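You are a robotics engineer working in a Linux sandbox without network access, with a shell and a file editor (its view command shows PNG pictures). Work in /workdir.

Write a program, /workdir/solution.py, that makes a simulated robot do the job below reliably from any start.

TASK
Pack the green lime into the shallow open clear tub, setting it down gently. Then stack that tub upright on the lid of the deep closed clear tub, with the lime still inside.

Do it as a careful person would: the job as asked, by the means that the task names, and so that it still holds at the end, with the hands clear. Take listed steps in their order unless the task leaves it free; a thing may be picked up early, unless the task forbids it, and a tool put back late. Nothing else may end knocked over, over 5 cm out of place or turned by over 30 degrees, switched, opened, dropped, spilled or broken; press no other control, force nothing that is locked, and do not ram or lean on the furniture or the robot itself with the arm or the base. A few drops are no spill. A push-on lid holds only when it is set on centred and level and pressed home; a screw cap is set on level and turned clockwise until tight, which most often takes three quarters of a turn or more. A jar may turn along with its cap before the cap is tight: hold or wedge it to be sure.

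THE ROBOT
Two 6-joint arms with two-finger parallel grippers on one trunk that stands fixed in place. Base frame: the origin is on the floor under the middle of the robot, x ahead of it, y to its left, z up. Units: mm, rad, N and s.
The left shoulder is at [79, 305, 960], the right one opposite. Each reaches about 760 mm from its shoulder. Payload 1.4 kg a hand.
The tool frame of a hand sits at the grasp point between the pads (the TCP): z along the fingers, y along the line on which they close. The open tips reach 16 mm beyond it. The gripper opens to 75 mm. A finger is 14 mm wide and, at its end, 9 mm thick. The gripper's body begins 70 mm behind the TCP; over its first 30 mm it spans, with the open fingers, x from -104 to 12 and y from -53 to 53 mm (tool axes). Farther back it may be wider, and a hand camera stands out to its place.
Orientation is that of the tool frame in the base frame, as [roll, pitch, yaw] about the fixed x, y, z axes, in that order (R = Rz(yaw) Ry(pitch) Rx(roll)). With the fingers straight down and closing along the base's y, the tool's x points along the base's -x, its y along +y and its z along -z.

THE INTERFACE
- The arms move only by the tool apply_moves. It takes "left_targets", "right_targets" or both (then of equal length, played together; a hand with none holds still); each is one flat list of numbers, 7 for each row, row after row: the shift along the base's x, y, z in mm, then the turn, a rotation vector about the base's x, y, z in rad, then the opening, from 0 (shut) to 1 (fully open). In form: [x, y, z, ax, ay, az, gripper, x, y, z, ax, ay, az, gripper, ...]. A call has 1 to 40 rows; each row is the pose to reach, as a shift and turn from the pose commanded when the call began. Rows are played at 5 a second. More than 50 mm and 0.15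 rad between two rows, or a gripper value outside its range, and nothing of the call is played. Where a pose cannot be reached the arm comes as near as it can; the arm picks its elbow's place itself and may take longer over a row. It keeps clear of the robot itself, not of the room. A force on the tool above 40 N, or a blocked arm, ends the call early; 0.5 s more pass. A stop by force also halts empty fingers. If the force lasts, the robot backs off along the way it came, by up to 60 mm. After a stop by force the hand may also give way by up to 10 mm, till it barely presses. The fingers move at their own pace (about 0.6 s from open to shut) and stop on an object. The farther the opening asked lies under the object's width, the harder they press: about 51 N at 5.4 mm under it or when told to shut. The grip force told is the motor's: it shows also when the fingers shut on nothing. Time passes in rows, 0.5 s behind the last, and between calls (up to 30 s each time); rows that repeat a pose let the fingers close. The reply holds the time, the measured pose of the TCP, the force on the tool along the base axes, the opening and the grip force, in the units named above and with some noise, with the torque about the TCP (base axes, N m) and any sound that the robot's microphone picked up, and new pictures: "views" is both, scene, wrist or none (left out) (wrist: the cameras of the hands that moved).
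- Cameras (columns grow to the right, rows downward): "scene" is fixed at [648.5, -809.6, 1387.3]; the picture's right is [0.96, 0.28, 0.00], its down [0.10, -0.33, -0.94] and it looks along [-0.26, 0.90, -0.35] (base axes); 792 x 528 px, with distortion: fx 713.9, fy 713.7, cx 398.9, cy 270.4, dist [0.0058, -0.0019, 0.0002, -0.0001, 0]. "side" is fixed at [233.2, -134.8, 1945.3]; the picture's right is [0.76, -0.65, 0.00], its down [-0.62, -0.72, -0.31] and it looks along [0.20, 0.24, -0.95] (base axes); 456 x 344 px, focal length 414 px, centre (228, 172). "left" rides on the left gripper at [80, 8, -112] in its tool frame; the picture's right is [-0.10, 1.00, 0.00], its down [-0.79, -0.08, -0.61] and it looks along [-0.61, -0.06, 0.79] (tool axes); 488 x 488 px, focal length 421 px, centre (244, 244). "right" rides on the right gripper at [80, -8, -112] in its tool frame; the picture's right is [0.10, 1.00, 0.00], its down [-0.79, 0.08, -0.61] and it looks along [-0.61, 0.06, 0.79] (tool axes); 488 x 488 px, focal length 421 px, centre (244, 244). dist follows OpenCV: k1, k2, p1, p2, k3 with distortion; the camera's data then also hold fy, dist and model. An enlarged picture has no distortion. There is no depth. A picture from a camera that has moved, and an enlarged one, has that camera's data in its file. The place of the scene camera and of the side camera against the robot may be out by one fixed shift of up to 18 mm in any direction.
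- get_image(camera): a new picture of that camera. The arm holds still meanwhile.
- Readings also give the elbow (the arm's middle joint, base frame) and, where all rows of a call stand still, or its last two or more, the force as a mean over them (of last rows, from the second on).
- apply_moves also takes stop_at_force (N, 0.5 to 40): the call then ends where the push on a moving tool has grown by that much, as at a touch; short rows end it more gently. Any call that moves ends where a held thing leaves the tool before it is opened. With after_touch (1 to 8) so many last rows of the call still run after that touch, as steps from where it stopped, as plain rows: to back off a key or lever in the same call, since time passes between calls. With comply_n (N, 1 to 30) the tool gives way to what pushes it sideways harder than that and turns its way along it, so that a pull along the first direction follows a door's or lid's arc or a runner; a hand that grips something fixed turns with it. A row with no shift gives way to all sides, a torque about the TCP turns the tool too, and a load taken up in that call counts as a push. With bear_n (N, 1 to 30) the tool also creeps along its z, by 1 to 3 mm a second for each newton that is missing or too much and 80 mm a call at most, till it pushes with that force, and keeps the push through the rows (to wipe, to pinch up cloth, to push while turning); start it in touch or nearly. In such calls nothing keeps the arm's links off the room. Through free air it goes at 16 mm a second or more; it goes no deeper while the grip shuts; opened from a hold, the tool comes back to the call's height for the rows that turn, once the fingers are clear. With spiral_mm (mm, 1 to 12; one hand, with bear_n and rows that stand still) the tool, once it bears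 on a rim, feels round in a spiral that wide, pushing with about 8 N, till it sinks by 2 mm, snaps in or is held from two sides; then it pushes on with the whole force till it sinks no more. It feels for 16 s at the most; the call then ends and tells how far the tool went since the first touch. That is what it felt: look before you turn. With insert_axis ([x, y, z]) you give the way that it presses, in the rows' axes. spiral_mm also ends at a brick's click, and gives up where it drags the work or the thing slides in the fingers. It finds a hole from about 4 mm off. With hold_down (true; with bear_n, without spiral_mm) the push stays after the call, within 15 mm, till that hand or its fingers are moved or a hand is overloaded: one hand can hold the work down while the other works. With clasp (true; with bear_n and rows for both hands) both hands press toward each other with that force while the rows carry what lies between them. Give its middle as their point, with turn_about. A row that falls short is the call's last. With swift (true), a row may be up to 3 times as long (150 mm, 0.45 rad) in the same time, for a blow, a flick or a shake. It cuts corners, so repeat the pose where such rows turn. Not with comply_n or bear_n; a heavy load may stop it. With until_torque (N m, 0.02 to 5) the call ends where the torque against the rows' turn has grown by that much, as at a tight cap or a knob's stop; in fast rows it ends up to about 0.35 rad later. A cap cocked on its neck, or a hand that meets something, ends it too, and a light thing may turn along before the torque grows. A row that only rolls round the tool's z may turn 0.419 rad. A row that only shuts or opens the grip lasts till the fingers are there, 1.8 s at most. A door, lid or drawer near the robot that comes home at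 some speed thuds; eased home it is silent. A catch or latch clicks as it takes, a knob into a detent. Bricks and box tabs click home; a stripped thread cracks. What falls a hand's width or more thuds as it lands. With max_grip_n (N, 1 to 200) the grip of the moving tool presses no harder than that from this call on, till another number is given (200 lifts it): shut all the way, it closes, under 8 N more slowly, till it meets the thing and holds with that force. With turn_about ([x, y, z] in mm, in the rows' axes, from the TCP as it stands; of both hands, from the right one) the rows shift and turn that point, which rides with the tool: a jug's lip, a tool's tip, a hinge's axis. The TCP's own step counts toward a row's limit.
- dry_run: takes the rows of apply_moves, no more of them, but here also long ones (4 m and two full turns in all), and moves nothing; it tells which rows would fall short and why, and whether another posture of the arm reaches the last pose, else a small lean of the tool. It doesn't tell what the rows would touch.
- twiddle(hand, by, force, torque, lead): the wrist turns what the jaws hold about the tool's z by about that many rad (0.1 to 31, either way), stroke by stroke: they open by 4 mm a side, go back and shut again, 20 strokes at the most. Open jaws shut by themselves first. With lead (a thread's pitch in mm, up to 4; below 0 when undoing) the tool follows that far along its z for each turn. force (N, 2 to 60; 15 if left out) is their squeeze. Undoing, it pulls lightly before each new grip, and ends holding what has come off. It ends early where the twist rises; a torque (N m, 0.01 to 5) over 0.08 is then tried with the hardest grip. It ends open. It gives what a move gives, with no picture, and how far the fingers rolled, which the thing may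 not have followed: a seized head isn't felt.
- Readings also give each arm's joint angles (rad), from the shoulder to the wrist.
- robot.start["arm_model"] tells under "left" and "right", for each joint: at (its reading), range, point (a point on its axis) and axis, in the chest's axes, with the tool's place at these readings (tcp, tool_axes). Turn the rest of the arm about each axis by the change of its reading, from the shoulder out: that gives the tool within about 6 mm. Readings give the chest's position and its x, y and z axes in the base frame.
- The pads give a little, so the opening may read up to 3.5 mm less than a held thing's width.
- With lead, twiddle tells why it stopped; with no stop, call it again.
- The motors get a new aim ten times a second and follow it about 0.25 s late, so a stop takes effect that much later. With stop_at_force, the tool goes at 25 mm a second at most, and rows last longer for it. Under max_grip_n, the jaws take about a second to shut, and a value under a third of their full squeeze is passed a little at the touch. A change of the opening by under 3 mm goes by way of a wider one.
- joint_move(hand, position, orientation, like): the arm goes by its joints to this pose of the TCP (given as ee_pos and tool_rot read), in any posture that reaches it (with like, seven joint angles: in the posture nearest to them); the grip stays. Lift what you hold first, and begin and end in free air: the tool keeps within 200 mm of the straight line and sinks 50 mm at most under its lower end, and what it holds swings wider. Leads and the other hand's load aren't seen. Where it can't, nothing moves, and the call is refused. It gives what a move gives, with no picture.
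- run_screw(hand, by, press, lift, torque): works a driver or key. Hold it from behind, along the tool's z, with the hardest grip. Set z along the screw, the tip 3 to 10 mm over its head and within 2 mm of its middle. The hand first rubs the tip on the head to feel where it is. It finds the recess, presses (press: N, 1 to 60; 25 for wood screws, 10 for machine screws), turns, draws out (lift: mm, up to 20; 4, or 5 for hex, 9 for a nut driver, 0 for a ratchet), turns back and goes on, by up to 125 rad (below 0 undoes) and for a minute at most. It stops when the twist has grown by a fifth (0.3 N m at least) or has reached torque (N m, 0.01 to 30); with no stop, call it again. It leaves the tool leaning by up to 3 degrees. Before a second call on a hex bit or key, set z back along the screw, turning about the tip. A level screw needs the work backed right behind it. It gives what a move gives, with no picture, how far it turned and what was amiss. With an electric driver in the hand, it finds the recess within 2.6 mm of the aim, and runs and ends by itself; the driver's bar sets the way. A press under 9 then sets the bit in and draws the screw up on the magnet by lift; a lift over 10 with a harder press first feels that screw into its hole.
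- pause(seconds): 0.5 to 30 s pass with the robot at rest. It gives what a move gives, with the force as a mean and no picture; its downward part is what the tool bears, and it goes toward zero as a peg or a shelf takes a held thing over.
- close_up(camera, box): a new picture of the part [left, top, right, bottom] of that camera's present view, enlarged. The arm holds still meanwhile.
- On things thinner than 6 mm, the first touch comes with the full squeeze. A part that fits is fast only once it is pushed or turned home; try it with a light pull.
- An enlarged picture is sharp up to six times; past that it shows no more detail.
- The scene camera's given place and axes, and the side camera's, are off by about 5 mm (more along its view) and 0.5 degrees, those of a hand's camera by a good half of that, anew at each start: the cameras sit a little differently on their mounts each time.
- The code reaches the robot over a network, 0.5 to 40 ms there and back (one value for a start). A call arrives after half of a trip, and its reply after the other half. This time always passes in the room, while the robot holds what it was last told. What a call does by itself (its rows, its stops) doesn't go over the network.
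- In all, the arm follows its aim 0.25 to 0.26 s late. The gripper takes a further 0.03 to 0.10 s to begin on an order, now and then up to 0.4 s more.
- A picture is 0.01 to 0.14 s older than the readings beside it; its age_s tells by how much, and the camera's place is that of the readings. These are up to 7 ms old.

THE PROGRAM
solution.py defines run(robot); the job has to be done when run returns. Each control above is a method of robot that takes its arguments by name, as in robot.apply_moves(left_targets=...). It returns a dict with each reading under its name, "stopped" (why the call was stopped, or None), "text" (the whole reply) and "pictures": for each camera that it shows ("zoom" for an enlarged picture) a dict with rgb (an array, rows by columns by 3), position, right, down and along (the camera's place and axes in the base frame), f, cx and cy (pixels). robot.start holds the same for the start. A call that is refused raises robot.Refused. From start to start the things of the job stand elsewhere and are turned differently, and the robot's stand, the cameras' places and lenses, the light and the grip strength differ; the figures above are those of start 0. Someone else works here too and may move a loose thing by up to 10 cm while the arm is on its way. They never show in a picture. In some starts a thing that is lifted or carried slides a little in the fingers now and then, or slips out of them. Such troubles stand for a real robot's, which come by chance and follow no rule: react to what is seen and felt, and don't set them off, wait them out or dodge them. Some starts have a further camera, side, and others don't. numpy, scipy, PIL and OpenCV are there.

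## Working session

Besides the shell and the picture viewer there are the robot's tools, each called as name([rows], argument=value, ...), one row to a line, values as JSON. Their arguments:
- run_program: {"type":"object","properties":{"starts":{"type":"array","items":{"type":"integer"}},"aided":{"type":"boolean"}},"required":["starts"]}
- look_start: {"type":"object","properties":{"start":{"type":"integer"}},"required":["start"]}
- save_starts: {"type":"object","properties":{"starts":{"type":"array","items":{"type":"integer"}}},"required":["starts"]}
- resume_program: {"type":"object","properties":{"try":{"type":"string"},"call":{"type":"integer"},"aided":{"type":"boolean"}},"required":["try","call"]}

Start 0 reads:
time: 0.0
left_ee_pos: [291.3, 377.4, 886.6]
left_tool_rot: [3.135, -0.003, 3.138]
left_contact_force: [-0.3, -0.5, -0.6]
left_ft_torque: [-0.01, 0.0, 0.03]
left_finger_gap: 75.0
left_grasp_force: 0.1
left_joint angles: [-0.269, 0.126, 0.0, 2.073, 0.946, 1.58, -0.272]
left_elbow: [111.1, 313.1, 1220.7]
right_ee_pos: [292.7, -378.0, 884.5]
right_tool_rot: [-3.136, 0.002, -3.129]
right_contact_force: [0.4, 0.6, 0.3]
right_ft_torque: [-0.04, 0.04, -0.02]
right_finger_gap: 74.9
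right_grasp_force: 0.1
right_joint angles: [-0.271, 0.129, 0.0, 2.077, 0.932, 1.576, -0.283]
right_elbow: [113.1, -311.7, 1220.6]
chest position: [-0.0, 0.1, 960.1]
chest axes: [[1.0, 0.0, 0.0], [0.0, 1.0, 0.0], [0.0, 0.0, 1.0]]
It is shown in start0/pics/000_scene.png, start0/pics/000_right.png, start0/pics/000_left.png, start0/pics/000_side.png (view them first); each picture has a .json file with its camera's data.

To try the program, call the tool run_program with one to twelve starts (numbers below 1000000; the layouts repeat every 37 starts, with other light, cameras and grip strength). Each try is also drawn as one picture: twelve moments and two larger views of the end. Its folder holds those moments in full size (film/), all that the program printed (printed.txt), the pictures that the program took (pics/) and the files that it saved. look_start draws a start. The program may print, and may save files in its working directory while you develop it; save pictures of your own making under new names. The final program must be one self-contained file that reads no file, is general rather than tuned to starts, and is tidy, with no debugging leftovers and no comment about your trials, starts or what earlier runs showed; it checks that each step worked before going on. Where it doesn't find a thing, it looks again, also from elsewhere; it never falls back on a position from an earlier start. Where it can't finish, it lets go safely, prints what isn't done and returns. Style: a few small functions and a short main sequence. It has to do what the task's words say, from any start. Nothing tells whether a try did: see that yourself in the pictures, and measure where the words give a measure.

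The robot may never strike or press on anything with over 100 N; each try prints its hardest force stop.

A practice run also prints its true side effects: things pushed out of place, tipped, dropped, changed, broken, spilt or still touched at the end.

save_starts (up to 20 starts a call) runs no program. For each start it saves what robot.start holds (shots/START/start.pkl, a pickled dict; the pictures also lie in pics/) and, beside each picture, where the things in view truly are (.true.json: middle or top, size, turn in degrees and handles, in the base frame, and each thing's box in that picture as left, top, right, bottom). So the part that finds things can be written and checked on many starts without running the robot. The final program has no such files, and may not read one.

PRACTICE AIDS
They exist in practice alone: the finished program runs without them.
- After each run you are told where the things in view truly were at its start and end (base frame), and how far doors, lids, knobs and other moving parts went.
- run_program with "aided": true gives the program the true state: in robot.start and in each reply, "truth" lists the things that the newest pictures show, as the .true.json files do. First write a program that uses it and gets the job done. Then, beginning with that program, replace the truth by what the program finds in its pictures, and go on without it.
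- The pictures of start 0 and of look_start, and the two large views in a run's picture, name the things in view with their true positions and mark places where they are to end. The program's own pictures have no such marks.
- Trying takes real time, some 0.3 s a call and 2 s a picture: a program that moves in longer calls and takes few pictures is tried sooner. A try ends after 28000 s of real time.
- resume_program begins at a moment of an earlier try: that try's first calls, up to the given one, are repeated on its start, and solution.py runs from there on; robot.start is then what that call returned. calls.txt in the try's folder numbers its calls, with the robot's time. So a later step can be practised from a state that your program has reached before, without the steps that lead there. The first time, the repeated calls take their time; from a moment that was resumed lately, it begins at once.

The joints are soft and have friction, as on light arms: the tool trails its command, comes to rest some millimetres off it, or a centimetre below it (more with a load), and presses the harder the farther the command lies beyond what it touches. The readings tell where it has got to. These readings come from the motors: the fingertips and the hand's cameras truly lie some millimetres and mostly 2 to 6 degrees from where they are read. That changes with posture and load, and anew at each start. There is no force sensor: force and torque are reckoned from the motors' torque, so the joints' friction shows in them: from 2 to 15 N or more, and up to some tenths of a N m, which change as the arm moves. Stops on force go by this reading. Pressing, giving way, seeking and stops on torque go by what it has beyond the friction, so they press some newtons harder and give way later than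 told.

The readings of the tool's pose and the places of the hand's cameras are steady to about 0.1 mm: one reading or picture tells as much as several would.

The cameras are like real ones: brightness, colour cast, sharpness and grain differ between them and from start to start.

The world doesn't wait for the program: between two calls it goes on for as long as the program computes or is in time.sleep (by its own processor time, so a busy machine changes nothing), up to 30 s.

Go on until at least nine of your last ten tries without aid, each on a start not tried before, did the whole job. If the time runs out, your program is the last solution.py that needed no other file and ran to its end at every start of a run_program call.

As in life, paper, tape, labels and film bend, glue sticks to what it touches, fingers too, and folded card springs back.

```bash
cd /workdir; ls -laR . | head -50; cat start0/pics/*.json; nproc; free -g; python3 -V
```

```text
.:
total 16
drwxr-xr-x  4 agent agent 4096 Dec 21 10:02 .
drwxr-xr-x 22 root  root  4096 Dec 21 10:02 ..
drwxr-xr-x  2 agent agent 4096 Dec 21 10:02 pics
drwxr-xr-x  3 agent agent 4096 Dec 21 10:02 start0

./pics:
total 8
drwxr-xr-x 2 agent agent 4096 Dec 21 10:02 .
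drwxr-xr-x 4 agent agent 4096 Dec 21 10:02 ..

./start0:
total 12
drwxr-xr-x 3 agent agent 4096 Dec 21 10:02 .
drwxr-xr-x 4 agent agent 4096 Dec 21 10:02 ..
drwxr-xr-x 2 agent agent 4096 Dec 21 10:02 pics

./start0/pics:
total 1300
drwxr-xr-x 2 agent agent   4096 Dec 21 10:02 .
drwxr-xr-x 3 agent agent   4096 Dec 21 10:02 ..
-rw-r--r-- 1 agent agent    194 Jan  1  1970 000_left.json
-rw-r--r-- 1 agent agent 263615 Jan  1  1970 000_left.png
-rw-r--r-- 1 agent agent    195 Jan  1  1970 000_right.json
-rw-r--r-- 1 agent agent 280994 Jan  1  1970 000_right.png
-rw-r--r-- 1 agent agent    274 Jan  1  1970 000_scene.json
-rw-r--r-- 1 agent agent 503739 Jan  1  1970 000_scene.png
-rw-r--r-- 1 agent agent    197 Jan  1  1970 000_side.json
-rw-r--r-- 1 agent agent 253277 Jan  1  1970 000_side.png
{"position": [211.6, 384.6, 997.6], "right": [0.0999, 0.995, 0.0073], "down": [0.7887, -0.0836, 0.609], "along": [0.6065, -0.0552, -0.7932], "f": 420.9, "cx": 244.0, "cy": 244.0, "age_s": 0.076}{"position": [212.2, -387.1, 994.8], "right": [-0.1101, 0.9939, -0.0055], "down": [0.7847, 0.0903, 0.6132], "along": [0.61, 0.0632, -0.7898], "f": 420.9, "cx": 244.0, "cy": 244.0, "age_s": 0.065}{"position": [648.5, -809.6, 1387.3], "right": [0.961, 0.2767, 0.0], "down": [0.0958, -0.3327, -0.9381], "along": [-0.2596, 0.9015, -0.3462], "f": 713.9, "cx": 398.9, "cy": 270.4, "fy": 713.7, "dist": [0.0058, -0.0019, 0.0002, -0.0001, 0], "model": "radial", "age_s": 0.065}{"position": [233.2, -134.8, 1945.3], "right": [0.7558, -0.6548, 0.0], "down": [-0.6223, -0.7183, -0.3112], "along": [0.2038, 0.2352, -0.9503], "f": 413.8, "cx": 228.0, "cy": 172.0, "age_s": 0.087}2
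               total        used        free      shared  buff/cache   available
Mem:               3           0           3           0           0           3
Swap:              0           0           0
Python 3.13.15
```

View /workdir/start0/pics/000_scene.png

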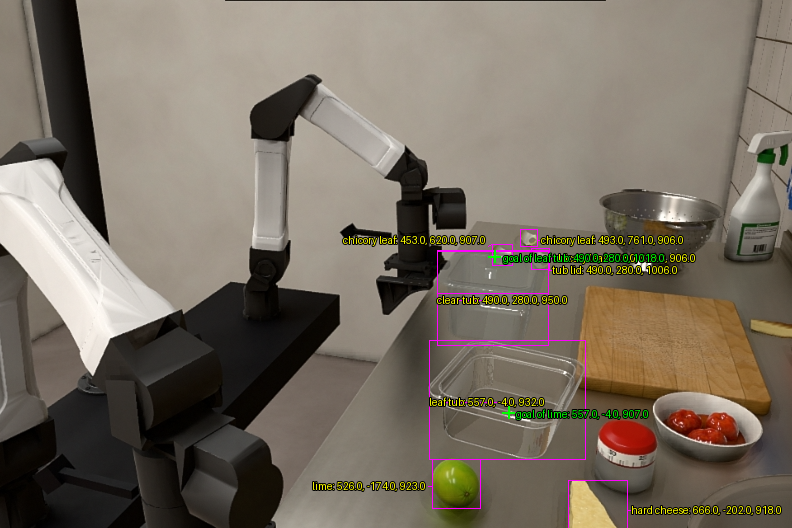

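View /workdir/start0/pics/000_right.png

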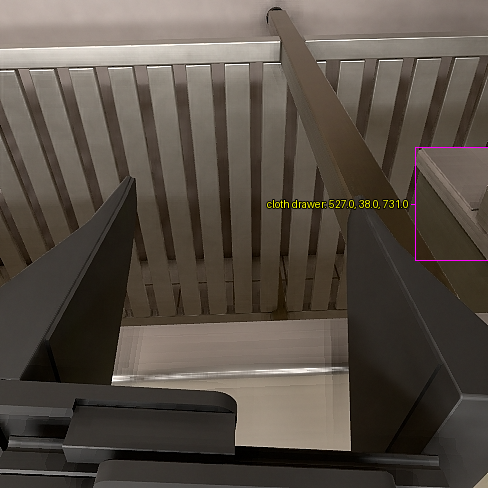

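View /workdir/start0/pics/000_left.png

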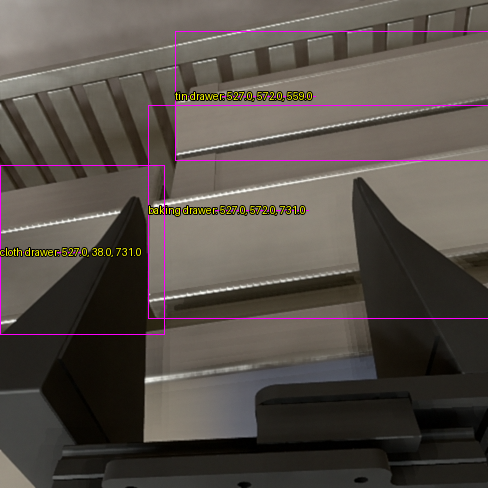

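View /workdir/start0/pics/000_side.png

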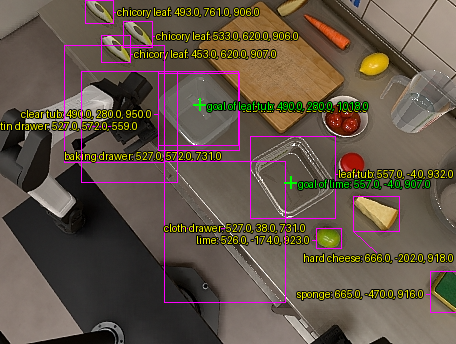

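save_starts(starts=[0,1,2,3,4,5,6,7,8,9,10,11,12,13,14,15,16,17,18,19])

```text
shots/0: start.pkl, pics/000_scene.true.json, pics/000_right.true.json, pics/000_left.true.json, pics/000_side.true.json
shots/1: start.pkl, pics/000_scene.true.json, pics/000_right.true.json, pics/000_left.true.json, pics/000_side.true.json
shots/2: start.pkl, pics/000_scene.true.json, pics/000_right.true.json, pics/000_left.true.json, pics/000_side.true.json
shots/3: start.pkl, pics/000_scene.true.json, pics/000_right.true.json, pics/000_left.true.json, pics/000_side.true.json
shots/4: start.pkl, pics/000_scene.true.json, pics/000_right.true.json, pics/000_left.true.json, pics/000_side.true.json
shots/5: start.pkl, pics/000_scene.true.json, pics/000_right.true.json, pics/000_left.true.json, pics/000_side.true.json
shots/6: start.pkl, pics/000_scene.true.json, pics/000_right.true.json, pics/000_left.true.json, pics/000_side.true.json
shots/7: start.pkl, pics/000_scene.true.json, pics/000_right.true.json, pics/000_left.true.json, pics/000_side.true.json
shots/8: start.pkl, pics/000_scene.true.json, pics/000_right.true.json, pics/000_left.true.json, pics/000_side.true.json
shots/9: start.pkl, pics/000_scene.true.json, pics/000_right.true.json, pics/000_left.true.json, pics/000_side.true.json
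shots/10: start.pkl, pics/000_scene.true.json, pics/000_right.true.json, pics/000_left.true.json, pics/000_side.true.json
shots/11: start.pkl, pics/000_scene.true.json, pics/000_right.true.json, pics/000_left.true.json, pics/000_side.true.json
shots/12: start.pkl, pics/000_scene.true.json, pics/000_right.true.json, pics/000_left.true.json, pics/000_side.true.json
shots/13: start.pkl, pics/000_scene.true.json, pics/000_right.true.json, pics/000_left.true.json, pics/000_side.true.json
shots/14: start.pkl, pics/000_scene.true.json, pics/000_right.true.json, pics/000_left.true.json, pics/000_side.true.json
shots/15: start.pkl, pics/000_scene.true.json, pics/000_right.true.json, pics/000_left.true.json, pics/000_side.true.json
shots/16: start.pkl, pics/000_scene.true.json, pics/000_right.true.json, pics/000_left.true.json, pics/000_side.true.json
shots/17: start.pkl, pics/000_scene.true.json, pics/000_right.true.json, pics/000_left.true.json, pics/000_side.true.json
shots/18: start.pkl, pics/000_scene.true.json, pics/000_right.true.json, pics/000_left.true.json, pics/000_side.true.json
shots/19: start.pkl, pics/000_scene.true.json, pics/000_right.true.json, pics/000_left.true.json, pics/000_side.true.json
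```

```bash
cd /workdir; ls -R shots | head -40; cat shots/0/pics/*scene.true.json; python3 -c "
import pickle
d=pickle.load(open('shots/0/start.pkl','rb'))
for k,v in d.items():
    if k!='pictures': print(k,':',v)
    else:
        for c,p in v.items(): print(c,{a:(b if a!='rgb' else b.shape) for a,b in p.items()})
"; pip list 2>/dev/null
```

```text
shots:
0
1
10
11
12
13
14
15
16
17
18
19
2
3
4
5
6
7
8
9

shots/0:
pics
start.pkl

shots/0/pics:
000_left.json
000_left.png
000_left.true.json
000_right.json
000_right.png
000_right.true.json
000_scene.json
000_scene.png
000_scene.true.json
000_side.json
000_side.png
000_side.true.json

{"time_s": 0.0, "things": [{"name": "lime", "centre": [526.0, -174.0, 923.0], "size": [59.0, 48.0, 46.0], "yaw": -54.0, "tilt": 0, "foot_top_z": [900.0, 946.0], "box": [432, 459, 480, 508]}, {"name": "leaf tub", "centre": [557.0, -4.0, 932.0], "size": [176.0, 162.0, 65.0], "yaw": 80.0, "tilt": 0, "foot_top_z": [900.0, 965.0], "box": [429, 340, 585, 459]}, {"name": "tub lid", "centre": [490.0, 280.0, 1006.0], "size": [176.0, 162.0, 18.0], "yaw": -90.0, "tilt": 0, "foot_top_z": [997.0, 1015.0], "handles": [[490.0, 280.0, 1013.0]], "box": [437, 250, 548, 293]}, {"name": "clear tub", "centre": [490.0, 280.0, 950.0], "size": [176.0, 162.0, 100.0], "yaw": -90.0, "tilt": 0, "foot_top_z": [900.0, 1000.0], "box": [437, 251, 548, 345]}, {"name": "chicory leaf", "centre": [453.0, 620.0, 907.0], "size": [120.0, 44.0, 14.0], "yaw": -88.0, "tilt": 25, "foot_top_z": [888.0, 926.0], "box": [492, 244, 512, 265]}, {"name": "baking drawer", "centre": [527.0, 572.0, 731.0], "handles": [[354.0, 572.0, 782.0]], "moves": "slides", "axis": [-1.0, 0.0, 0.0], "now": 0.0, "shut_open": [0.0, 380.0]}, {"name": "chicory leaf", "centre": [533.0, 620.0, 906.0], "size":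 [120.0, 42.0, 14.0], "yaw": -88.0, "tilt": 25, "foot_top_z": [888.0, 925.0], "box": [531, 248, 549, 269]}, {"name": "sponge", "centre": [665.0, -470.0, 916.0], "corners": [[701.0, -510.0, 903.0], [688.0, -421.0, 903.0], [629.0, -430.0, 917.0], [642.0, -519.0, 929.0]], "top_z": 932.0}, {"name": "hard cheese", "centre": [666.0, -202.0, 918.0], "size": [104.0, 56.0, 36.0], "yaw": -75.0, "tilt": 0, "foot_top_z": [900.0, 936.0], "box": [568, 480, 627, 541]}, {"name": "chicory leaf", "centre": [493.0, 761.0, 906.0], "size": [120.0, 40.0, 13.0], "yaw": -88.0, "tilt": 24, "foot_top_z": [888.0, 925.0], "box": [520, 229, 537, 246]}, {"name": "cloth drawer", "centre": [527.0, 38.0, 731.0], "handles": [[354.0, 38.0, 782.0]], "moves": "slides", "axis": [-1.0, 0.0, 0.0], "now": 0.0, "shut_open": [0.0, 380.0]}, {"name": "tin drawer", "centre": [527.0, 572.0, 559.0], "handles": [[354.0, 572.0, 610.0]], "moves": "slides", "axis": [-1.0, 0.0, 0.0], "now": 0.0, "shut_open": [0.0, 380.0]}]}stopped : None
text : time: 0.0
left_ee_pos: [291.3, 377.4, 886.6]
left_tool_rot: [3.135, -0.003, 3.138]
left_contact_force: [-0.3, -0.5, -0.6]
left_ft_torque: [-0.01, 0.0, 0.03]
left_finger_gap: 75.0
left_grasp_force: 0.1
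left_joint angles: [-0.269, 0.126, 0.0, 2.073, 0.946, 1.58, -0.272]
left_elbow: [111.1, 313.1, 1220.7]
right_ee_pos: [292.7, -378.0, 884.5]
right_tool_rot: [-3.136, 0.002, -3.129]
right_contact_force: [0.4, 0.6, 0.3]
right_ft_torque: [-0.04, 0.04, -0.02]
right_finger_gap: 74.9
right_grasp_force: 0.1
right_joint angles: [-0.271, 0.129, 0.0, 2.077, 0.932, 1.576, -0.283]
right_elbow: [113.1, -311.7, 1220.6]
chest position: [-0.0, 0.1, 960.1]
chest axes: [[1.0, 0.0, 0.0], [0.0, 1.0, 0.0], [0.0, 0.0, 1.0]]
time : 0.0
left_ee_pos : [291.3, 377.4, 886.6]
left_tool_rot : [3.135, -0.003, 3.138]
left_contact_force : [-0.3, -0.5, -0.6]
left_ft_torque : [-0.01, 0.0, 0.03]
left_finger_gap : 75.0
left_grasp_force : 0.1
left_joint angles : [-0.269, 0.126, 0.0, 2.073, 0.946, 1.58, -0.272]
left_elbow : [111.1, 313.1, 1220.7]
right_ee_pos : [292.7, -378.0, 884.5]
right_tool_rot : [-3.136, 0.002, -3.129]
right_contact_force : [0.4, 0.6, 0.3]
right_ft_torque : [-0.04, 0.04, -0.02]
right_finger_gap : 74.9
right_grasp_force : 0.1
right_joint angles : [-0.271, 0.129, 0.0, 2.077, 0.932, 1.576, -0.283]
right_elbow : [113.1, -311.7, 1220.6]
chest position : [-0.0, 0.1, 960.1]
chest axes : [[1.0, 0.0, 0.0], [0.0, 1.0, 0.0], [0.0, 0.0, 1.0]]
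scene {'position': array([ 648.5, -809.6, 1387.3]), 'right': array([0.961 , 0.2767, 0.    ]), 'down': array([ 0.0958, -0.3327, -0.9381]), 'along': array([-0.2596,  0.9015, -0.3462]), 'f': 713.9, 'cx': 398.9, 'cy': 270.4, 'fy': 713.7, 'dist': array([ 0.0058, -0.0019,  0.0002, -0.0001,  0.    ]), 'model': 'radial', 'age_s': 0.065, 'rgb': (528, 792, 3)}
right {'position': array([ 212.2, -387.1,  994.8]), 'right': array([-0.1101,  0.9939, -0.0055]), 'down': array([0.7847, 0.0903, 0.6132]), 'along': array([ 0.61  ,  0.0632, -0.7898]), 'f': 420.9, 'cx': 244.0, 'cy': 244.0, 'age_s': 0.065, 'rgb': (488, 488, 3)}
left {'position': array([211.6, 384.6, 997.6]), 'right': array([0.0999, 0.995 , 0.0073]), 'down': array([ 0.7887, -0.0836,  0.609 ]), 'along': array([ 0.6065, -0.0552, -0.7932]), 'f': 420.9, 'cx': 244.0, 'cy': 244.0, 'age_s': 0.076, 'rgb': (488, 488, 3)}
side {'position': array([ 233.2, -134.8, 1945.3]), 'right': array([ 0.7558, -0.6548,  0.    ]), 'down': array([-0.6223, -0.7183, -0.3112]), 'along': array([ 0.2038,  0.2352, -0.9503]), 'f': 413.8, 'cx': 228.0, 'cy': 172.0, 'age_s': 0.087, 'rgb': (344, 456, 3)}
arm_model : {'left': {'at': [-0.26913, 0.12479, 0.0, 2.0731, 0.94527, 1.57917, -0.2721], 'range': [[-2.58309, 3.01942], [-1.53589, 2.05949], [0.0, 0.0], [0.03491, 3.05433], [-1.53589, 1.53589], [0.03491, 3.10669], [-2.05949, 2.05949]], 'point': [[60.0, 300.0, -40.9], [79.3, 305.3, 0.0], [79.3, 305.3, 0.0], [111.0, 314.0, 261.9], [336.2, 376.1, 166.8], [374.1, 386.6, 92.7], [335.9, 376.4, 57.5]], 'axis': [[0.0, 0.0, -1.0], [-0.2659, 0.964, 0.0], [0.0, 0.0, 0.0], [-0.2659, 0.964, 0.0], [-0.2659, 0.964, 0.0], [0.964, 0.2659, -0.0015], [0.0037, -0.0077, 1.0]], 'slides': [False, False, False, False, False, False, False], 'tcp': [291.4, 377.5, -73.4], 'tool_axes': [[-1.0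, 0.0029, 0.0037], [0.003, 1.0, 0.0077], [-0.0037, 0.0077, -1.0]]}, 'right': {'at': [-0.26983, 0.12846, 0.0, 2.07764, 0.93253, 1.57533, -0.28239], 'range': [[-2.58309, 3.01942], [-1.53589, 2.05949], [0.0, 0.0], [0.03491, 3.05433], [-1.53589, 1.53589], [0.03491, 3.10669], [-2.05949, 2.05949]], 'point': [[60.0, -300.0, -40.9], [79.3, -305.3, 0.0], [79.3, -305.3, 0.0], [111.9, -314.3, 261.8], [336.2, -376.4, 164.7], [374.5, -387.0, 90.9], [336.5, -376.6, 55.4]], 'axis': [[0.0, 0.0, 1.0], [0.2665, 0.9638, 0.0], [0.0, 0.0, 0.0], [0.2665, 0.9638, 0.0], [0.2665, 0.9638, 0.0], [-0.9638, 0.2665, -0.0029], [0.0016, -0.0052, -1.0]], 'slides': [False, False, False, False, False, False, False], 'tcp': [292.7, -377.9, -75.6], 'tool_axes': [[-0.9999, -0.0127, -0.0016], [-0.0127, 0.9999, -0.0052], [0.0016, -0.0052, -1.0]]}}
```

save_starts(starts=[20,21,22,23,24,25,26,27,28,29,30,31,32,33,34,35,36,37,38,39])

```text
shots/20: start.pkl, pics/000_scene.true.json, pics/000_right.true.json, pics/000_left.true.json, pics/000_side.true.json
shots/21: start.pkl, pics/000_scene.true.json, pics/000_right.true.json, pics/000_left.true.json, pics/000_side.true.json
shots/22: start.pkl, pics/000_scene.true.json, pics/000_right.true.json, pics/000_left.true.json, pics/000_side.true.json
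shots/23: start.pkl, pics/000_scene.true.json, pics/000_right.true.json, pics/000_left.true.json, pics/000_side.true.json
shots/24: start.pkl, pics/000_scene.true.json, pics/000_right.true.json, pics/000_left.true.json, pics/000_side.true.json
shots/25: start.pkl, pics/000_scene.true.json, pics/000_right.true.json, pics/000_left.true.json, pics/000_side.true.json
shots/26: start.pkl, pics/000_scene.true.json, pics/000_right.true.json, pics/000_left.true.json, pics/000_side.true.json
shots/27: start.pkl, pics/000_scene.true.json, pics/000_right.true.json, pics/000_left.true.json, pics/000_side.true.json
shots/28: start.pkl, pics/000_scene.true.json, pics/000_right.true.json, pics/000_left.true.json, pics/000_side.true.json
shots/29: start.pkl, pics/000_scene.true.json, pics/000_right.true.json, pics/000_left.true.json, pics/000_side.true.json
shots/30: start.pkl, pics/000_scene.true.json, pics/000_right.true.json, pics/000_left.true.json, pics/000_side.true.json
shots/31: start.pkl, pics/000_scene.true.json, pics/000_right.true.json, pics/000_left.true.json, pics/000_side.true.json
shots/32: start.pkl, pics/000_scene.true.json, pics/000_right.true.json, pics/000_left.true.json, pics/000_side.true.json
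shots/33: start.pkl, pics/000_scene.true.json, pics/000_right.true.json, pics/000_left.true.json, pics/000_side.true.json
shots/34: start.pkl, pics/000_scene.true.json, pics/000_right.true.json, pics/000_left.true.json, pics/000_side.true.json
shots/35: start.pkl, pics/000_scene.true.json, pics/000_right.true.json, pics/000_left.true.json, pics/000_side.true.json
shots/36: start.pkl, pics/000_scene.true.json, pics/000_right.true.json, pics/000_left.true.json, pics/000_side.true.json
shots/37: start.pkl, pics/000_scene.true.json, pics/000_right.true.json, pics/000_left.true.json, pics/000_side.true.json
shots/38: start.pkl, pics/000_scene.true.json, pics/000_right.true.json, pics/000_left.true.json, pics/000_side.true.json
shots/39: start.pkl, pics/000_scene.true.json, pics/000_right.true.json, pics/000_left.true.json, pics/000_side.true.json
```

```bash
cd /workdir; cat > tab.py <<'E'
import pickle,json,glob,os,numpy as np
for s in sorted(int(x) for x in os.listdir('shots')):
    d=pickle.load(open(f'shots/{s}/start.pkl','rb'))
    T={}
    for f in glob.glob(f'shots/{s}/pics/*.true.json'):
        for t in json.load(open(f))['things']: T.setdefault(t['name'],t)
    o=f'{s:2d} '
    for n in ['lime','leaf tub','clear tub','tub lid']:
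        t=T.get(n)
        o+=f"{n[:5]} {[int(x) for x in t['centre']]} {[int(x) for x in t['size']]} {int(t['yaw'])} | " if t else f'{n} NONE |'
    print(o, 'side' in d['pictures'])
    print('    ',d['pictures']['scene']['position'],d['pictures']['scene']['along'],d['pictures']['scene']['f'],d['left_ee_pos'],d['right_ee_pos'],d['chest position'], d['pictures']['side']['position'] if 'side' in d['pictures'] else '')
E
python3 tab.py; python3 -c "
import cv2,scipy,numpy;print(cv2.__version__,scipy.__version__,numpy.__version__)"; which gcc g++
```

```text
 0 lime [526, -174, 923] [59, 48, 46] -54 | leaf  [557, -4, 932] [176, 162, 65] 80 | clear [490, 280, 950] [176, 162, 100] -90 | tub l [490, 280, 1006] [176, 162, 18] -90 |  True
     [ 648.5 -809.6 1387.3] [-0.2596  0.9015 -0.3462] 713.9 [291.3, 377.4, 886.6] [292.7, -378.0, 884.5] [-0.0, 0.1, 960.1] [ 233.2 -134.8 1945.3]
 1 lime [593, -360, 923] [59, 48, 46] -12 | leaf  [517, -55, 932] [176, 162, 65] -157 | clear [540, 280, 950] [176, 162, 100] -90 | tub l [540, 280, 1006] [176, 162, 18] -90 |  True
     [ 652.   807.3 1321.4] [-0.3071 -0.9052 -0.2938] 713.9 [305.4, 300.8, 884.5] [308.3, -302.6, 884.5] [0.2, 0.1, 959.9] [ 401.2  267.6 1921. ]
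 2 lime [654, -348, 923] [59, 48, 46] -159 | leaf  [561, -111, 932] [176, 162, 65] -104 | clear [590, 280, 950] [176, 162, 100] -90 | tub l [590, 280, 1006] [176, 162, 18] -90 |  True
     [ 823.7  739.5 1416.1] [-0.4304 -0.8066 -0.4052] 713.9 [307.8, 302.2, 884.9] [306.4, -300.4, 884.4] [0.1, 0.0, 960.1] [ 410.1   38.  1964.6]
 3 lime [580, -266, 923] [59, 48, 46] 150 | leaf  [540, -37, 932] [176, 162, 65] 118 | clear [540, 330, 950] [176, 162, 100] -90 | tub l [540, 330, 1006] [176, 162, 18] -90 |  True
     [ 494.6 -767.2 1381.6] [-0.0429  0.9155 -0.3999] 595.4 [305.7, 297.8, 885.0] [306.2, -299.4, 884.4] [-0.1, -0.1, 960.0] [ 425.6  227.  1951.8]
 4 lime [493, -172, 923] [59, 48, 46] 120 | leaf  [581, 16, 932] [176, 162, 65] -160 | clear [590, 280, 950] [176, 162, 100] -90 | tub l [590, 280, 1006] [176, 162, 18] -90 |  True
     [ 403.8  814.4 1439.3] [ 0.0897 -0.8909 -0.4453] 713.9 [306.3, 299.2, 884.2] [304.8, -302.3, 884.3] [-0.1, -0.0, 959.9] [ 351.3  -98.2 1933.7]
 5 lime [615, -263, 923] [59, 48, 46] -111 | leaf  [482, -53, 932] [176, 162, 65] 24 | clear [540, 230, 950] [176, 162, 100] -90 | tub l [540, 230, 1006] [176, 162, 18] -90 |  True
     [ 645.9  746.4 1408.9] [-0.2848 -0.8679 -0.407 ] 713.9 [306.1, 300.1, 884.6] [306.5, -301.2, 884.7] [-0.0, 0.1, 959.8] [ 129.7   -9.8 1862.7]
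 6 lime [477, -220, 923] [59, 48, 46] 104 | leaf  [472, -52, 932] [176, 162, 65] 14 | clear [490, 280, 950] [176, 162, 100] -90 | tub l [490, 280, 1006] [176, 162, 18] -90 |  True
     [ 756.5 -777.7 1262.2] [-0.446   0.8663 -0.2251] 713.9 [291.3, 377.1, 887.4] [292.8, -375.6, 883.9] [-0.0, -0.1, 960.2] [ 469.4   32.2 1965.6]
 7 lime [612, -345, 923] [59, 48, 46] 65 | leaf  [476, -69, 932] [176, 162, 65] -168 | clear [540, 230, 950] [176, 162, 100] -90 | tub l [540, 230, 1006] [176, 162, 18] -90 |  True
     [ 850.9  664.7 1390.4] [-0.5106 -0.7774 -0.3673] 713.9 [309.2, 298.0, 885.2] [306.0, -297.9, 884.6] [-0.2, -0.0, 960.1] [ 750.3  -19.4 1898.5]
 8 lime [576, -260, 923] [59, 48, 46] -32 | leaf  [519, -14, 932] [176, 162, 65] 37 | clear [540, 330, 950] [176, 162, 100] -90 | tub l [540, 330, 1006] [176, 162, 18] -90 |  True
     [ 490.8 -739.5 1443.8] [-0.0538  0.8815 -0.4691] 564.7 [306.5, 298.0, 884.7] [305.6, -300.7, 884.3] [0.0, 0.1, 960.1] [ 226.6  245.2 1915.1]
 9 lime [669, -288, 923] [59, 48, 46] -126 | leaf  [522, 22, 932] [176, 162, 65] -174 | clear [590, 230, 950] [176, 162, 100] -90 | tub l [590, 230, 1006] [176, 162, 18] -90 |  True
     [ 473.5 -818.3 1316. ] [ 0.0687  0.9475 -0.3122] 667.4 [305.7, 299.7, 884.2] [305.3, -297.6, 884.1] [-0.0, 0.0, 960.0] [ 253.3  -20.7 1905.3]
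10 lime [519, -473, 923] [59, 48, 46] -46 | leaf  [522, 4, 932] [176, 162, 65] 9 | clear [540, 230, 950] [176, 162, 100] -90 | tub l [540, 230, 1006] [176, 162, 18] -90 |  True
     [ 655.2  775.9 1253.2] [-0.3209 -0.9308 -0.175 ] 713.9 [308.7, 302.5, 885.9] [308.7, -553.6, 886.6] [0.0, -0.0, 960.1] [ 691.3   59.9 1973.4]
11 lime [488, -403, 923] [59, 48, 46] -170 | leaf  [496, -121, 932] [176, 162, 65] 146 | clear [540, 280, 950] [176, 162, 100] -90 | tub l [540, 280, 1006] [176, 162, 18] -90 |  True
     [ 887.8  689.7 1402.4] [-0.5745 -0.7295 -0.3711] 713.9 [307.7, 299.5, 885.1] [280.1, -577.4, 886.4] [-0.3, 0.0, 960.1] [ 131.  -228.6 2000.8]
12 lime [636, -279, 923] [59, 48, 46] -15 | leaf  [545, 2, 932] [176, 162, 65] -135 | clear [590, 280, 950] [176, 162, 100] -90 | tub l [590, 280, 1006] [176, 162, 18] -90 |  True
     [  633.8 -1080.7  1547.4] [-0.1288  0.9029 -0.4102] 713.9 [307.6, 300.8, 885.4] [305.3, -299.5, 884.4] [0.1, 0.0, 959.7] [ 507.   211.9 1933.1]
13 lime [422, -309, 923] [59, 48, 46] 77 | leaf  [533, 76, 932] [176, 162, 65] -164 | clear [540, 280, 950] [176, 162, 100] -90 | tub l [540, 280, 1006] [176, 162, 18] -90 |  True
     [ 735.7 -873.2 1239.6] [-0.3136  0.9288 -0.1977] 713.9 [307.9, 298.1, 884.7] [275.9, -454.4, 885.1] [0.1, -0.0, 960.0] [ 422.   138.3 1983.8]
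14 lime [605, -237, 923] [59, 48, 46] 23 | leaf  [524, -86, 932] [176, 162, 65] 176 | clear [540, 280, 950] [176, 162, 100] -90 | tub l [540, 280, 1006] [176, 162, 18] -90 |  True
     [ 611.  -753.6 1383.4] [-0.2103  0.8911 -0.4021] 604.0 [308.3, 302.5, 885.2] [306.3, -300.1, 884.4] [-0.1, -0.1, 959.9] [ 225.7  106.4 1911.8]
15 lime [489, -294, 923] [59, 48, 46] 167 | leaf  [553, -111, 932] [176, 162, 65] -97 | clear [590, 280, 950] [176, 162, 100] -90 | tub l [590, 280, 1006] [176, 162, 18] -90 |  True
     [ 614.2  789.8 1394.8] [-0.2086 -0.8921 -0.4008] 684.2 [394.9, 299.9, 889.5] [308.4, -300.5, 885.3] [-0.2, 0.1, 960.0] [ 309.2   47.  1921.7]
16 lime [621, -318, 923] [59, 48, 46] -130 | leaf  [472, -158, 932] [176, 162, 65] 104 | clear [540, 230, 950] [176, 162, 100] -90 | tub l [540, 230, 1006] [176, 162, 18] -90 |  True
     [ 824.9 -747.9 1327.5] [-0.447   0.8164 -0.3656] 577.7 [306.6, 297.2, 884.2] [305.6, -301.5, 884.3] [-0.1, -0.0, 959.9] [ 503.9  195.5 1920.9]
17 lime [418, -325, 923] [59, 48, 46] 83 | leaf  [476, -90, 932] [176, 162, 65] -132 | clear [490, 230, 950] [176, 162, 100] -90 | tub l [490, 230, 1006] [176, 162, 18] -90 |  True
     [ 894.3  683.5 1256.2] [-0.613  -0.775  -0.1534] 713.9 [293.0, 377.4, 884.8] [293.2, -376.2, 884.3] [-0.2, -0.0, 959.9] [ 333.5 -155.3 1948. ]
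18 lime [633, -391, 923] [59, 48, 46] 115 | leaf  [569, -38, 932] [176, 162, 65] 85 | clear [540, 230, 950] [176, 162, 100] -90 | tub l [540, 230, 1006] [176, 162, 18] -90 |  True
     [ 673.6 -872.5 1333.5] [-0.2571  0.8936 -0.3678] 578.5 [305.9, 298.2, 884.4] [305.4, -300.3, 884.2] [-0.0, -0.1, 959.8] [ 691.5 -331.1 1896.1]
19 lime [521, -448, 923] [59, 48, 46] -69 | leaf  [530, -90, 932] [176, 162, 65] -51 | clear [540, 230, 950] [176, 162, 100] -90 | tub l [540, 230, 1006] [176, 162, 18] -90 |  True
     [  591.3 -1020.4  1365.8] [-0.1961  0.9167 -0.3482] 667.1 [307.1, 301.5, 885.2] [282.9, -575.3, 886.7] [-0.1, -0.1, 960.0] [ 450.5   -3.2 2034.7]
20 lime [551, -302, 923] [59, 48, 46] 96 | leaf  [510, -1, 932] [176, 162, 65] -60 | clear [540, 230, 950] [176, 162, 100] -90 | tub l [540, 230, 1006] [176, 162, 18] -90 |  True
     [ 887.8 -658.2 1338.5] [-0.5826  0.7252 -0.3671] 602.1 [306.6, 300.2, 885.2] [306.1, -296.9, 884.0] [-0.1, 0.1, 960.0] [ 328.2  145.3 1897.9]
21 lime [517, -449, 923] [59, 48, 46] 65 | leaf  [602, 27, 932] [176, 162, 65] 101 | clear [590, 230, 950] [176, 162, 100] -90 | tub l [590, 230, 1006] [176, 162, 18] -90 |  True
     [  415.7 -1019.1  1292.5] [ 0.1037  0.9561 -0.2741] 713.3 [307.1, 303.1, 885.1] [318.9, -544.9, 886.5] [0.1, -0.1, 959.8] [ 609.2 -225.9 2012. ]
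22 lime [489, -253, 923] [59, 48, 46] 150 | leaf  [500, 85, 932] [176, 162, 65] 156 | clear [540, 330, 950] [176, 162, 100] -90 | tub l [540, 330, 1006] [176, 162, 18] -90 |  True
     [ 682.8  845.9 1344.5] [-0.335  -0.8844 -0.325 ] 713.9 [306.0, 300.7, 884.5] [306.3, -301.8, 884.3] [0.1, -0.0, 959.9] [ 129.5  169.4 1896.6]
23 lime [651, -364, 923] [59, 48, 46] -10 | leaf  [484, -22, 932] [176, 162, 65] -107 | clear [540, 280, 950] [176, 162, 100] -90 | tub l [540, 280, 1006] [176, 162, 18] -90 |  True
     [ 731.6  772.4 1427.4] [-0.3527 -0.8362 -0.4199] 713.9 [305.7, 297.8, 884.7] [304.9, -297.6, 884.0] [0.0, -0.0, 960.0] [ 329.3 -239.3 1950.8]
24 lime [508, -292, 923] [59, 48, 46] -100 | leaf  [550, -33, 932] [176, 162, 65] 94 | clear [490, 280, 950] [176, 162, 100] -90 | tub l [490, 280, 1006] [176, 162, 18] -90 |  True
     [  618.3 -1171.8  1433. ] [-0.1797  0.9372 -0.2991] 713.9 [296.2, 378.4, 886.6] [293.0, -378.3, 884.3] [0.1, 0.0, 959.9] [ 435.  -156.8 1963.5]
25 lime [464, -364, 923] [59, 48, 46] -117 | leaf  [507, -16, 932] [176, 162, 65] 126 | clear [540, 280, 950] [176, 162, 100] -90 | tub l [540, 280, 1006] [176, 162, 18] -90 |  True
     [ 802.7  723.4 1378.3] [-0.4902 -0.7915 -0.3651] 713.9 [307.8, 302.7, 885.5] [317.1, -546.0, 886.3] [0.0, 0.1, 960.1] [ 212.5  -97.8 2013.1]
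26 lime [615, -239, 923] [59, 48, 46] -52 | leaf  [554, -48, 932] [176, 162, 65] -127 | clear [540, 230, 950] [176, 162, 100] -90 | tub l [540, 230, 1006] [176, 162, 18] -90 |  True
     [ 966.2  671.1 1277.4] [-0.6109 -0.7699 -0.1846] 713.9 [305.7, 299.7, 884.8] [307.5, -301.2, 884.5] [-0.1, 0.1, 959.8] [ 532.5  -44.1 1933.3]
27 lime [517, -228, 923] [59, 48, 46] 108 | leaf  [554, -8, 932] [176, 162, 65] 85 | clear [540, 280, 950] [176, 162, 100] -90 | tub l [540, 280, 1006] [176, 162, 18] -90 |  True
     [ 544.2  857.4 1289.5] [-0.1535 -0.9596 -0.2358] 713.9 [306.4, 300.2, 884.3] [305.4, -299.4, 884.4] [-0.0, -0.1, 960.0] [ 259.3   29.2 1923.4]
28 lime [470, -137, 923] [59, 48, 46] -96 | leaf  [465, 92, 932] [176, 162, 65] 83 | clear [490, 330, 950] [176, 162, 100] -90 | tub l [490, 330, 1006] [176, 162, 18] -90 |  True
     [ 737.4 -756.  1360.7] [-0.4166  0.8551 -0.3086] 713.9 [236.6, 463.0, 1034.5] [292.4, -377.5, 884.6] [0.2, -0.1, 960.0] [ 302.4  -95.3 1988.6]
29 lime [660, -321, 923] [59, 48, 46] 14 | leaf  [559, 26, 932] [176, 162, 65] -178 | clear [590, 330, 950] [176, 162, 100] -90 | tub l [590, 330, 1006] [176, 162, 18] -90 |  True
     [ 523.2 -832.7 1275.6] [ 0.0215  0.9592 -0.2819] 657.3 [306.6, 300.6, 884.8] [303.0, -300.2, 884.5] [-0.1, -0.1, 960.1] [ 721.1  -17.2 1950.1]
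30 lime [554, -249, 923] [59, 48, 46] 29 | leaf  [563, 2, 932] [176, 162, 65] 14 | clear [590, 280, 950] [176, 162, 100] -90 | tub l [590, 280, 1006] [176, 162, 18] -90 |  True
     [ 584.3  880.4 1234.9] [-0.1335 -0.9811 -0.1404] 713.9 [307.2, 300.4, 885.0] [305.3, -299.5, 883.9] [0.0, -0.0, 959.9] [ 152.1   -5.2 1889.7]
31 lime [554, -366, 923] [59, 48, 46] -21 | leaf  [598, 9, 932] [176, 162, 65] -124 | clear [590, 230, 950] [176, 162, 100] -90 | tub l [590, 230, 1006] [176, 162, 18] -90 |  True
     [ 238.  -932.8 1467.3] [ 0.2738  0.8698 -0.4105] 706.7 [304.6, 298.0, 887.2] [320.5, -543.0, 886.8] [-0.1, -0.0, 959.9] [ 263.8 -127.1 2004.5]
32 lime [568, -436, 923] [59, 48, 46] 52 | leaf  [531, -163, 932] [176, 162, 65] -179 | clear [590, 230, 950] [176, 162, 100] -90 | tub l [590, 230, 1006] [176, 162, 18] -90 |  True
     [  273.2 -1030.3  1421.1] [ 0.2333  0.9025 -0.362 ] 713.9 [305.5, 302.1, 884.8] [265.3, -587.3, 885.5] [-0.0, -0.1, 960.0] [ 412.7 -364.4 2036.9]
33 lime [526, -242, 923] [59, 48, 46] 177 | leaf  [447, -63, 932] [176, 162, 65] 171 | clear [490, 230, 950] [176, 162, 100] -90 | tub l [490, 230, 1006] [176, 162, 18] -90 |  True
     [ 557.2 -813.4 1342.2] [-0.2055  0.9217 -0.3291] 685.9 [292.0, 377.5, 887.2] [299.5, -381.7, 887.4] [-0.0, 0.0, 960.2] [ 417.7  -80.8 1960.8]
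34 lime [683, -258, 923] [59, 48, 46] -160 | leaf  [472, 31, 932] [176, 162, 65] 82 | clear [540, 330, 950] [176, 162, 100] -90 | tub l [540, 330, 1006] [176, 162, 18] -90 |  True
     [ 731.6  866.8 1335.8] [-0.3286 -0.8971 -0.2955] 713.9 [307.6, 298.4, 884.9] [307.5, -299.5, 884.7] [-0.0, 0.1, 959.9] [ 147.   -62.3 2278.3]
35 lime [530, -287, 923] [59, 48, 46] -135 | leaf  [503, -108, 932] [176, 162, 65] -170 | clear [540, 330, 950] [176, 162, 100] -90 | tub l [540, 330, 1006] [176, 162, 18] -90 |  True
     [ 643.9  813.4 1409.3] [-0.315  -0.8535 -0.4151] 677.4 [306.9, 299.9, 884.3] [308.2, -300.5, 884.3] [-0.2, -0.0, 960.0] [ 399.5  300.4 1909.5]
36 lime [525, -316, 923] [59, 48, 46] 123 | leaf  [588, 8, 932] [176, 162, 65] 163 | clear [590, 280, 950] [176, 162, 100] -90 | tub l [590, 280, 1006] [176, 162, 18] -90 |  True
     [ 840.8 -704.5 1370.4] [-0.3913  0.827  -0.4036] 580.9 [306.7, 302.3, 885.5] [306.3, -300.1, 884.5] [-0.0, 0.0, 960.0] [ 355.5 -227.5 1893.5]
37 lime [526, -174, 923] [59, 48, 46] -54 | leaf  [557, -4, 932] [176, 162, 65] 80 | clear [490, 280, 950] [176, 162, 100] -90 | tub l [490, 280, 1006] [176, 162, 18] -90 |  True
     [ 873.7  757.1 1274.8] [-0.5485 -0.8158 -0.1835] 713.9 [291.6, 375.2, 886.3] [292.9, -375.8, 884.1] [0.0, 0.0, 960.0] [ 289.    36.6 1965.9]
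38 lime [593, -360, 923] [59, 48, 46] -12 | leaf  [517, -55, 932] [176, 162, 65] -157 | clear [540, 280, 950] [176, 162, 100] -90 | tub l [540, 280, 1006] [176, 162, 18] -90 |  True
     [ 703.  -822.1 1292.3] [-0.3347  0.8854 -0.3226] 598.0 [305.3, 300.4, 884.4] [308.3, -302.5, 884.5] [-0.1, -0.0, 959.9] [ 556.   -82.8 1958.3]
39 lime [654, -348, 923] [59, 48, 46] -159 | leaf  [561, -111, 932] [176, 162, 65] -104 | clear [590, 280, 950] [176, 162, 100] -90 | tub l [590, 280, 1006] [176, 162, 18] -90 |  True
     [ 876.3  742.2 1343.8] [-0.4873 -0.8176 -0.3069] 713.9 [307.9, 298.2, 885.1] [306.5, -300.2, 884.5] [-0.1, 0.0, 959.9] [ 270.1 -158.1 1926.2]
4.12.0 1.16.1 2.3.5which: no gcc in (/usr/local/sbin:/usr/local/bin:/usr/sbin:/usr/bin:/sbin:/bin)
which: no g++ in (/usr/local/sbin:/usr/local/bin:/usr/sbin:/usr/bin:/sbin:/bin)
```

```bash
cd /workdir; mkdir -p my; cat > mont.py <<'E'
import pickle,cv2,numpy as np,sys
def load(s): return pickle.load(open(f'shots/{s}/start.pkl','rb'))
for k in range(2):
    ims=[]
    for s in range(k*6+1,k*6+7):
        im=load(s)['pictures']['scene']['rgb'][:,:,::-1].copy()
        im=cv2.resize(im,(792,528))
        cv2.putText(im,str(s),(10,30),0,1,(0,255,255),2); ims.append(im)
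    cv2.imwrite(f'my/scene{k}.png',np.vstack([np.hstack(ims[i:i+2]) for i in (0,2,4)]))
ims=[]
for s in range(12):
    im=load(s)['pictures']['side']['rgb'][:,:,::-1].copy()
    print(im.shape, load(s)['pictures']['scene']['rgb'].shape,load(s)['pictures']['side']['f'],load(s)['pictures']['left']['f'],load(s)['pictures']['left']['rgb'].shape)
    im=cv2.resize(im,(456,344))
    cv2.putText(im,str(s),(10,30),0,1,(0,255,255),2); ims.append(im)
cv2.imwrite(f'my/side.png',np.vstack([np.hstack(ims[i:i+3]) for i in (0,3,6,9)]))
E
python3 mont.py
```

```text
(344, 456, 3) (528, 792, 3) 413.8 420.9 (488, 488, 3)
(344, 456, 3) (528, 792, 3) 306.3 420.9 (488, 488, 3)
(344, 456, 3) (528, 792, 3) 403.8 420.9 (488, 488, 3)
(344, 456, 3) (528, 792, 3) 326.4 420.9 (488, 488, 3)
(344, 456, 3) (528, 792, 3) 335.3 420.9 (488, 488, 3)
(344, 456, 3) (528, 792, 3) 472.6 420.9 (488, 488, 3)
(344, 456, 3) (528, 792, 3) 472.6 420.9 (488, 488, 3)
(344, 456, 3) (528, 792, 3) 418.6 420.9 (488, 488, 3)
(344, 456, 3) (528, 792, 3) 375.7 420.9 (488, 488, 3)
(344, 456, 3) (528, 792, 3) 472.6 420.9 (488, 488, 3)
(344, 456, 3) (528, 792, 3) 390.8 420.9 (488, 488, 3)
(344, 456, 3) (528, 792, 3) 383.2 420.9 (488, 488, 3)
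```

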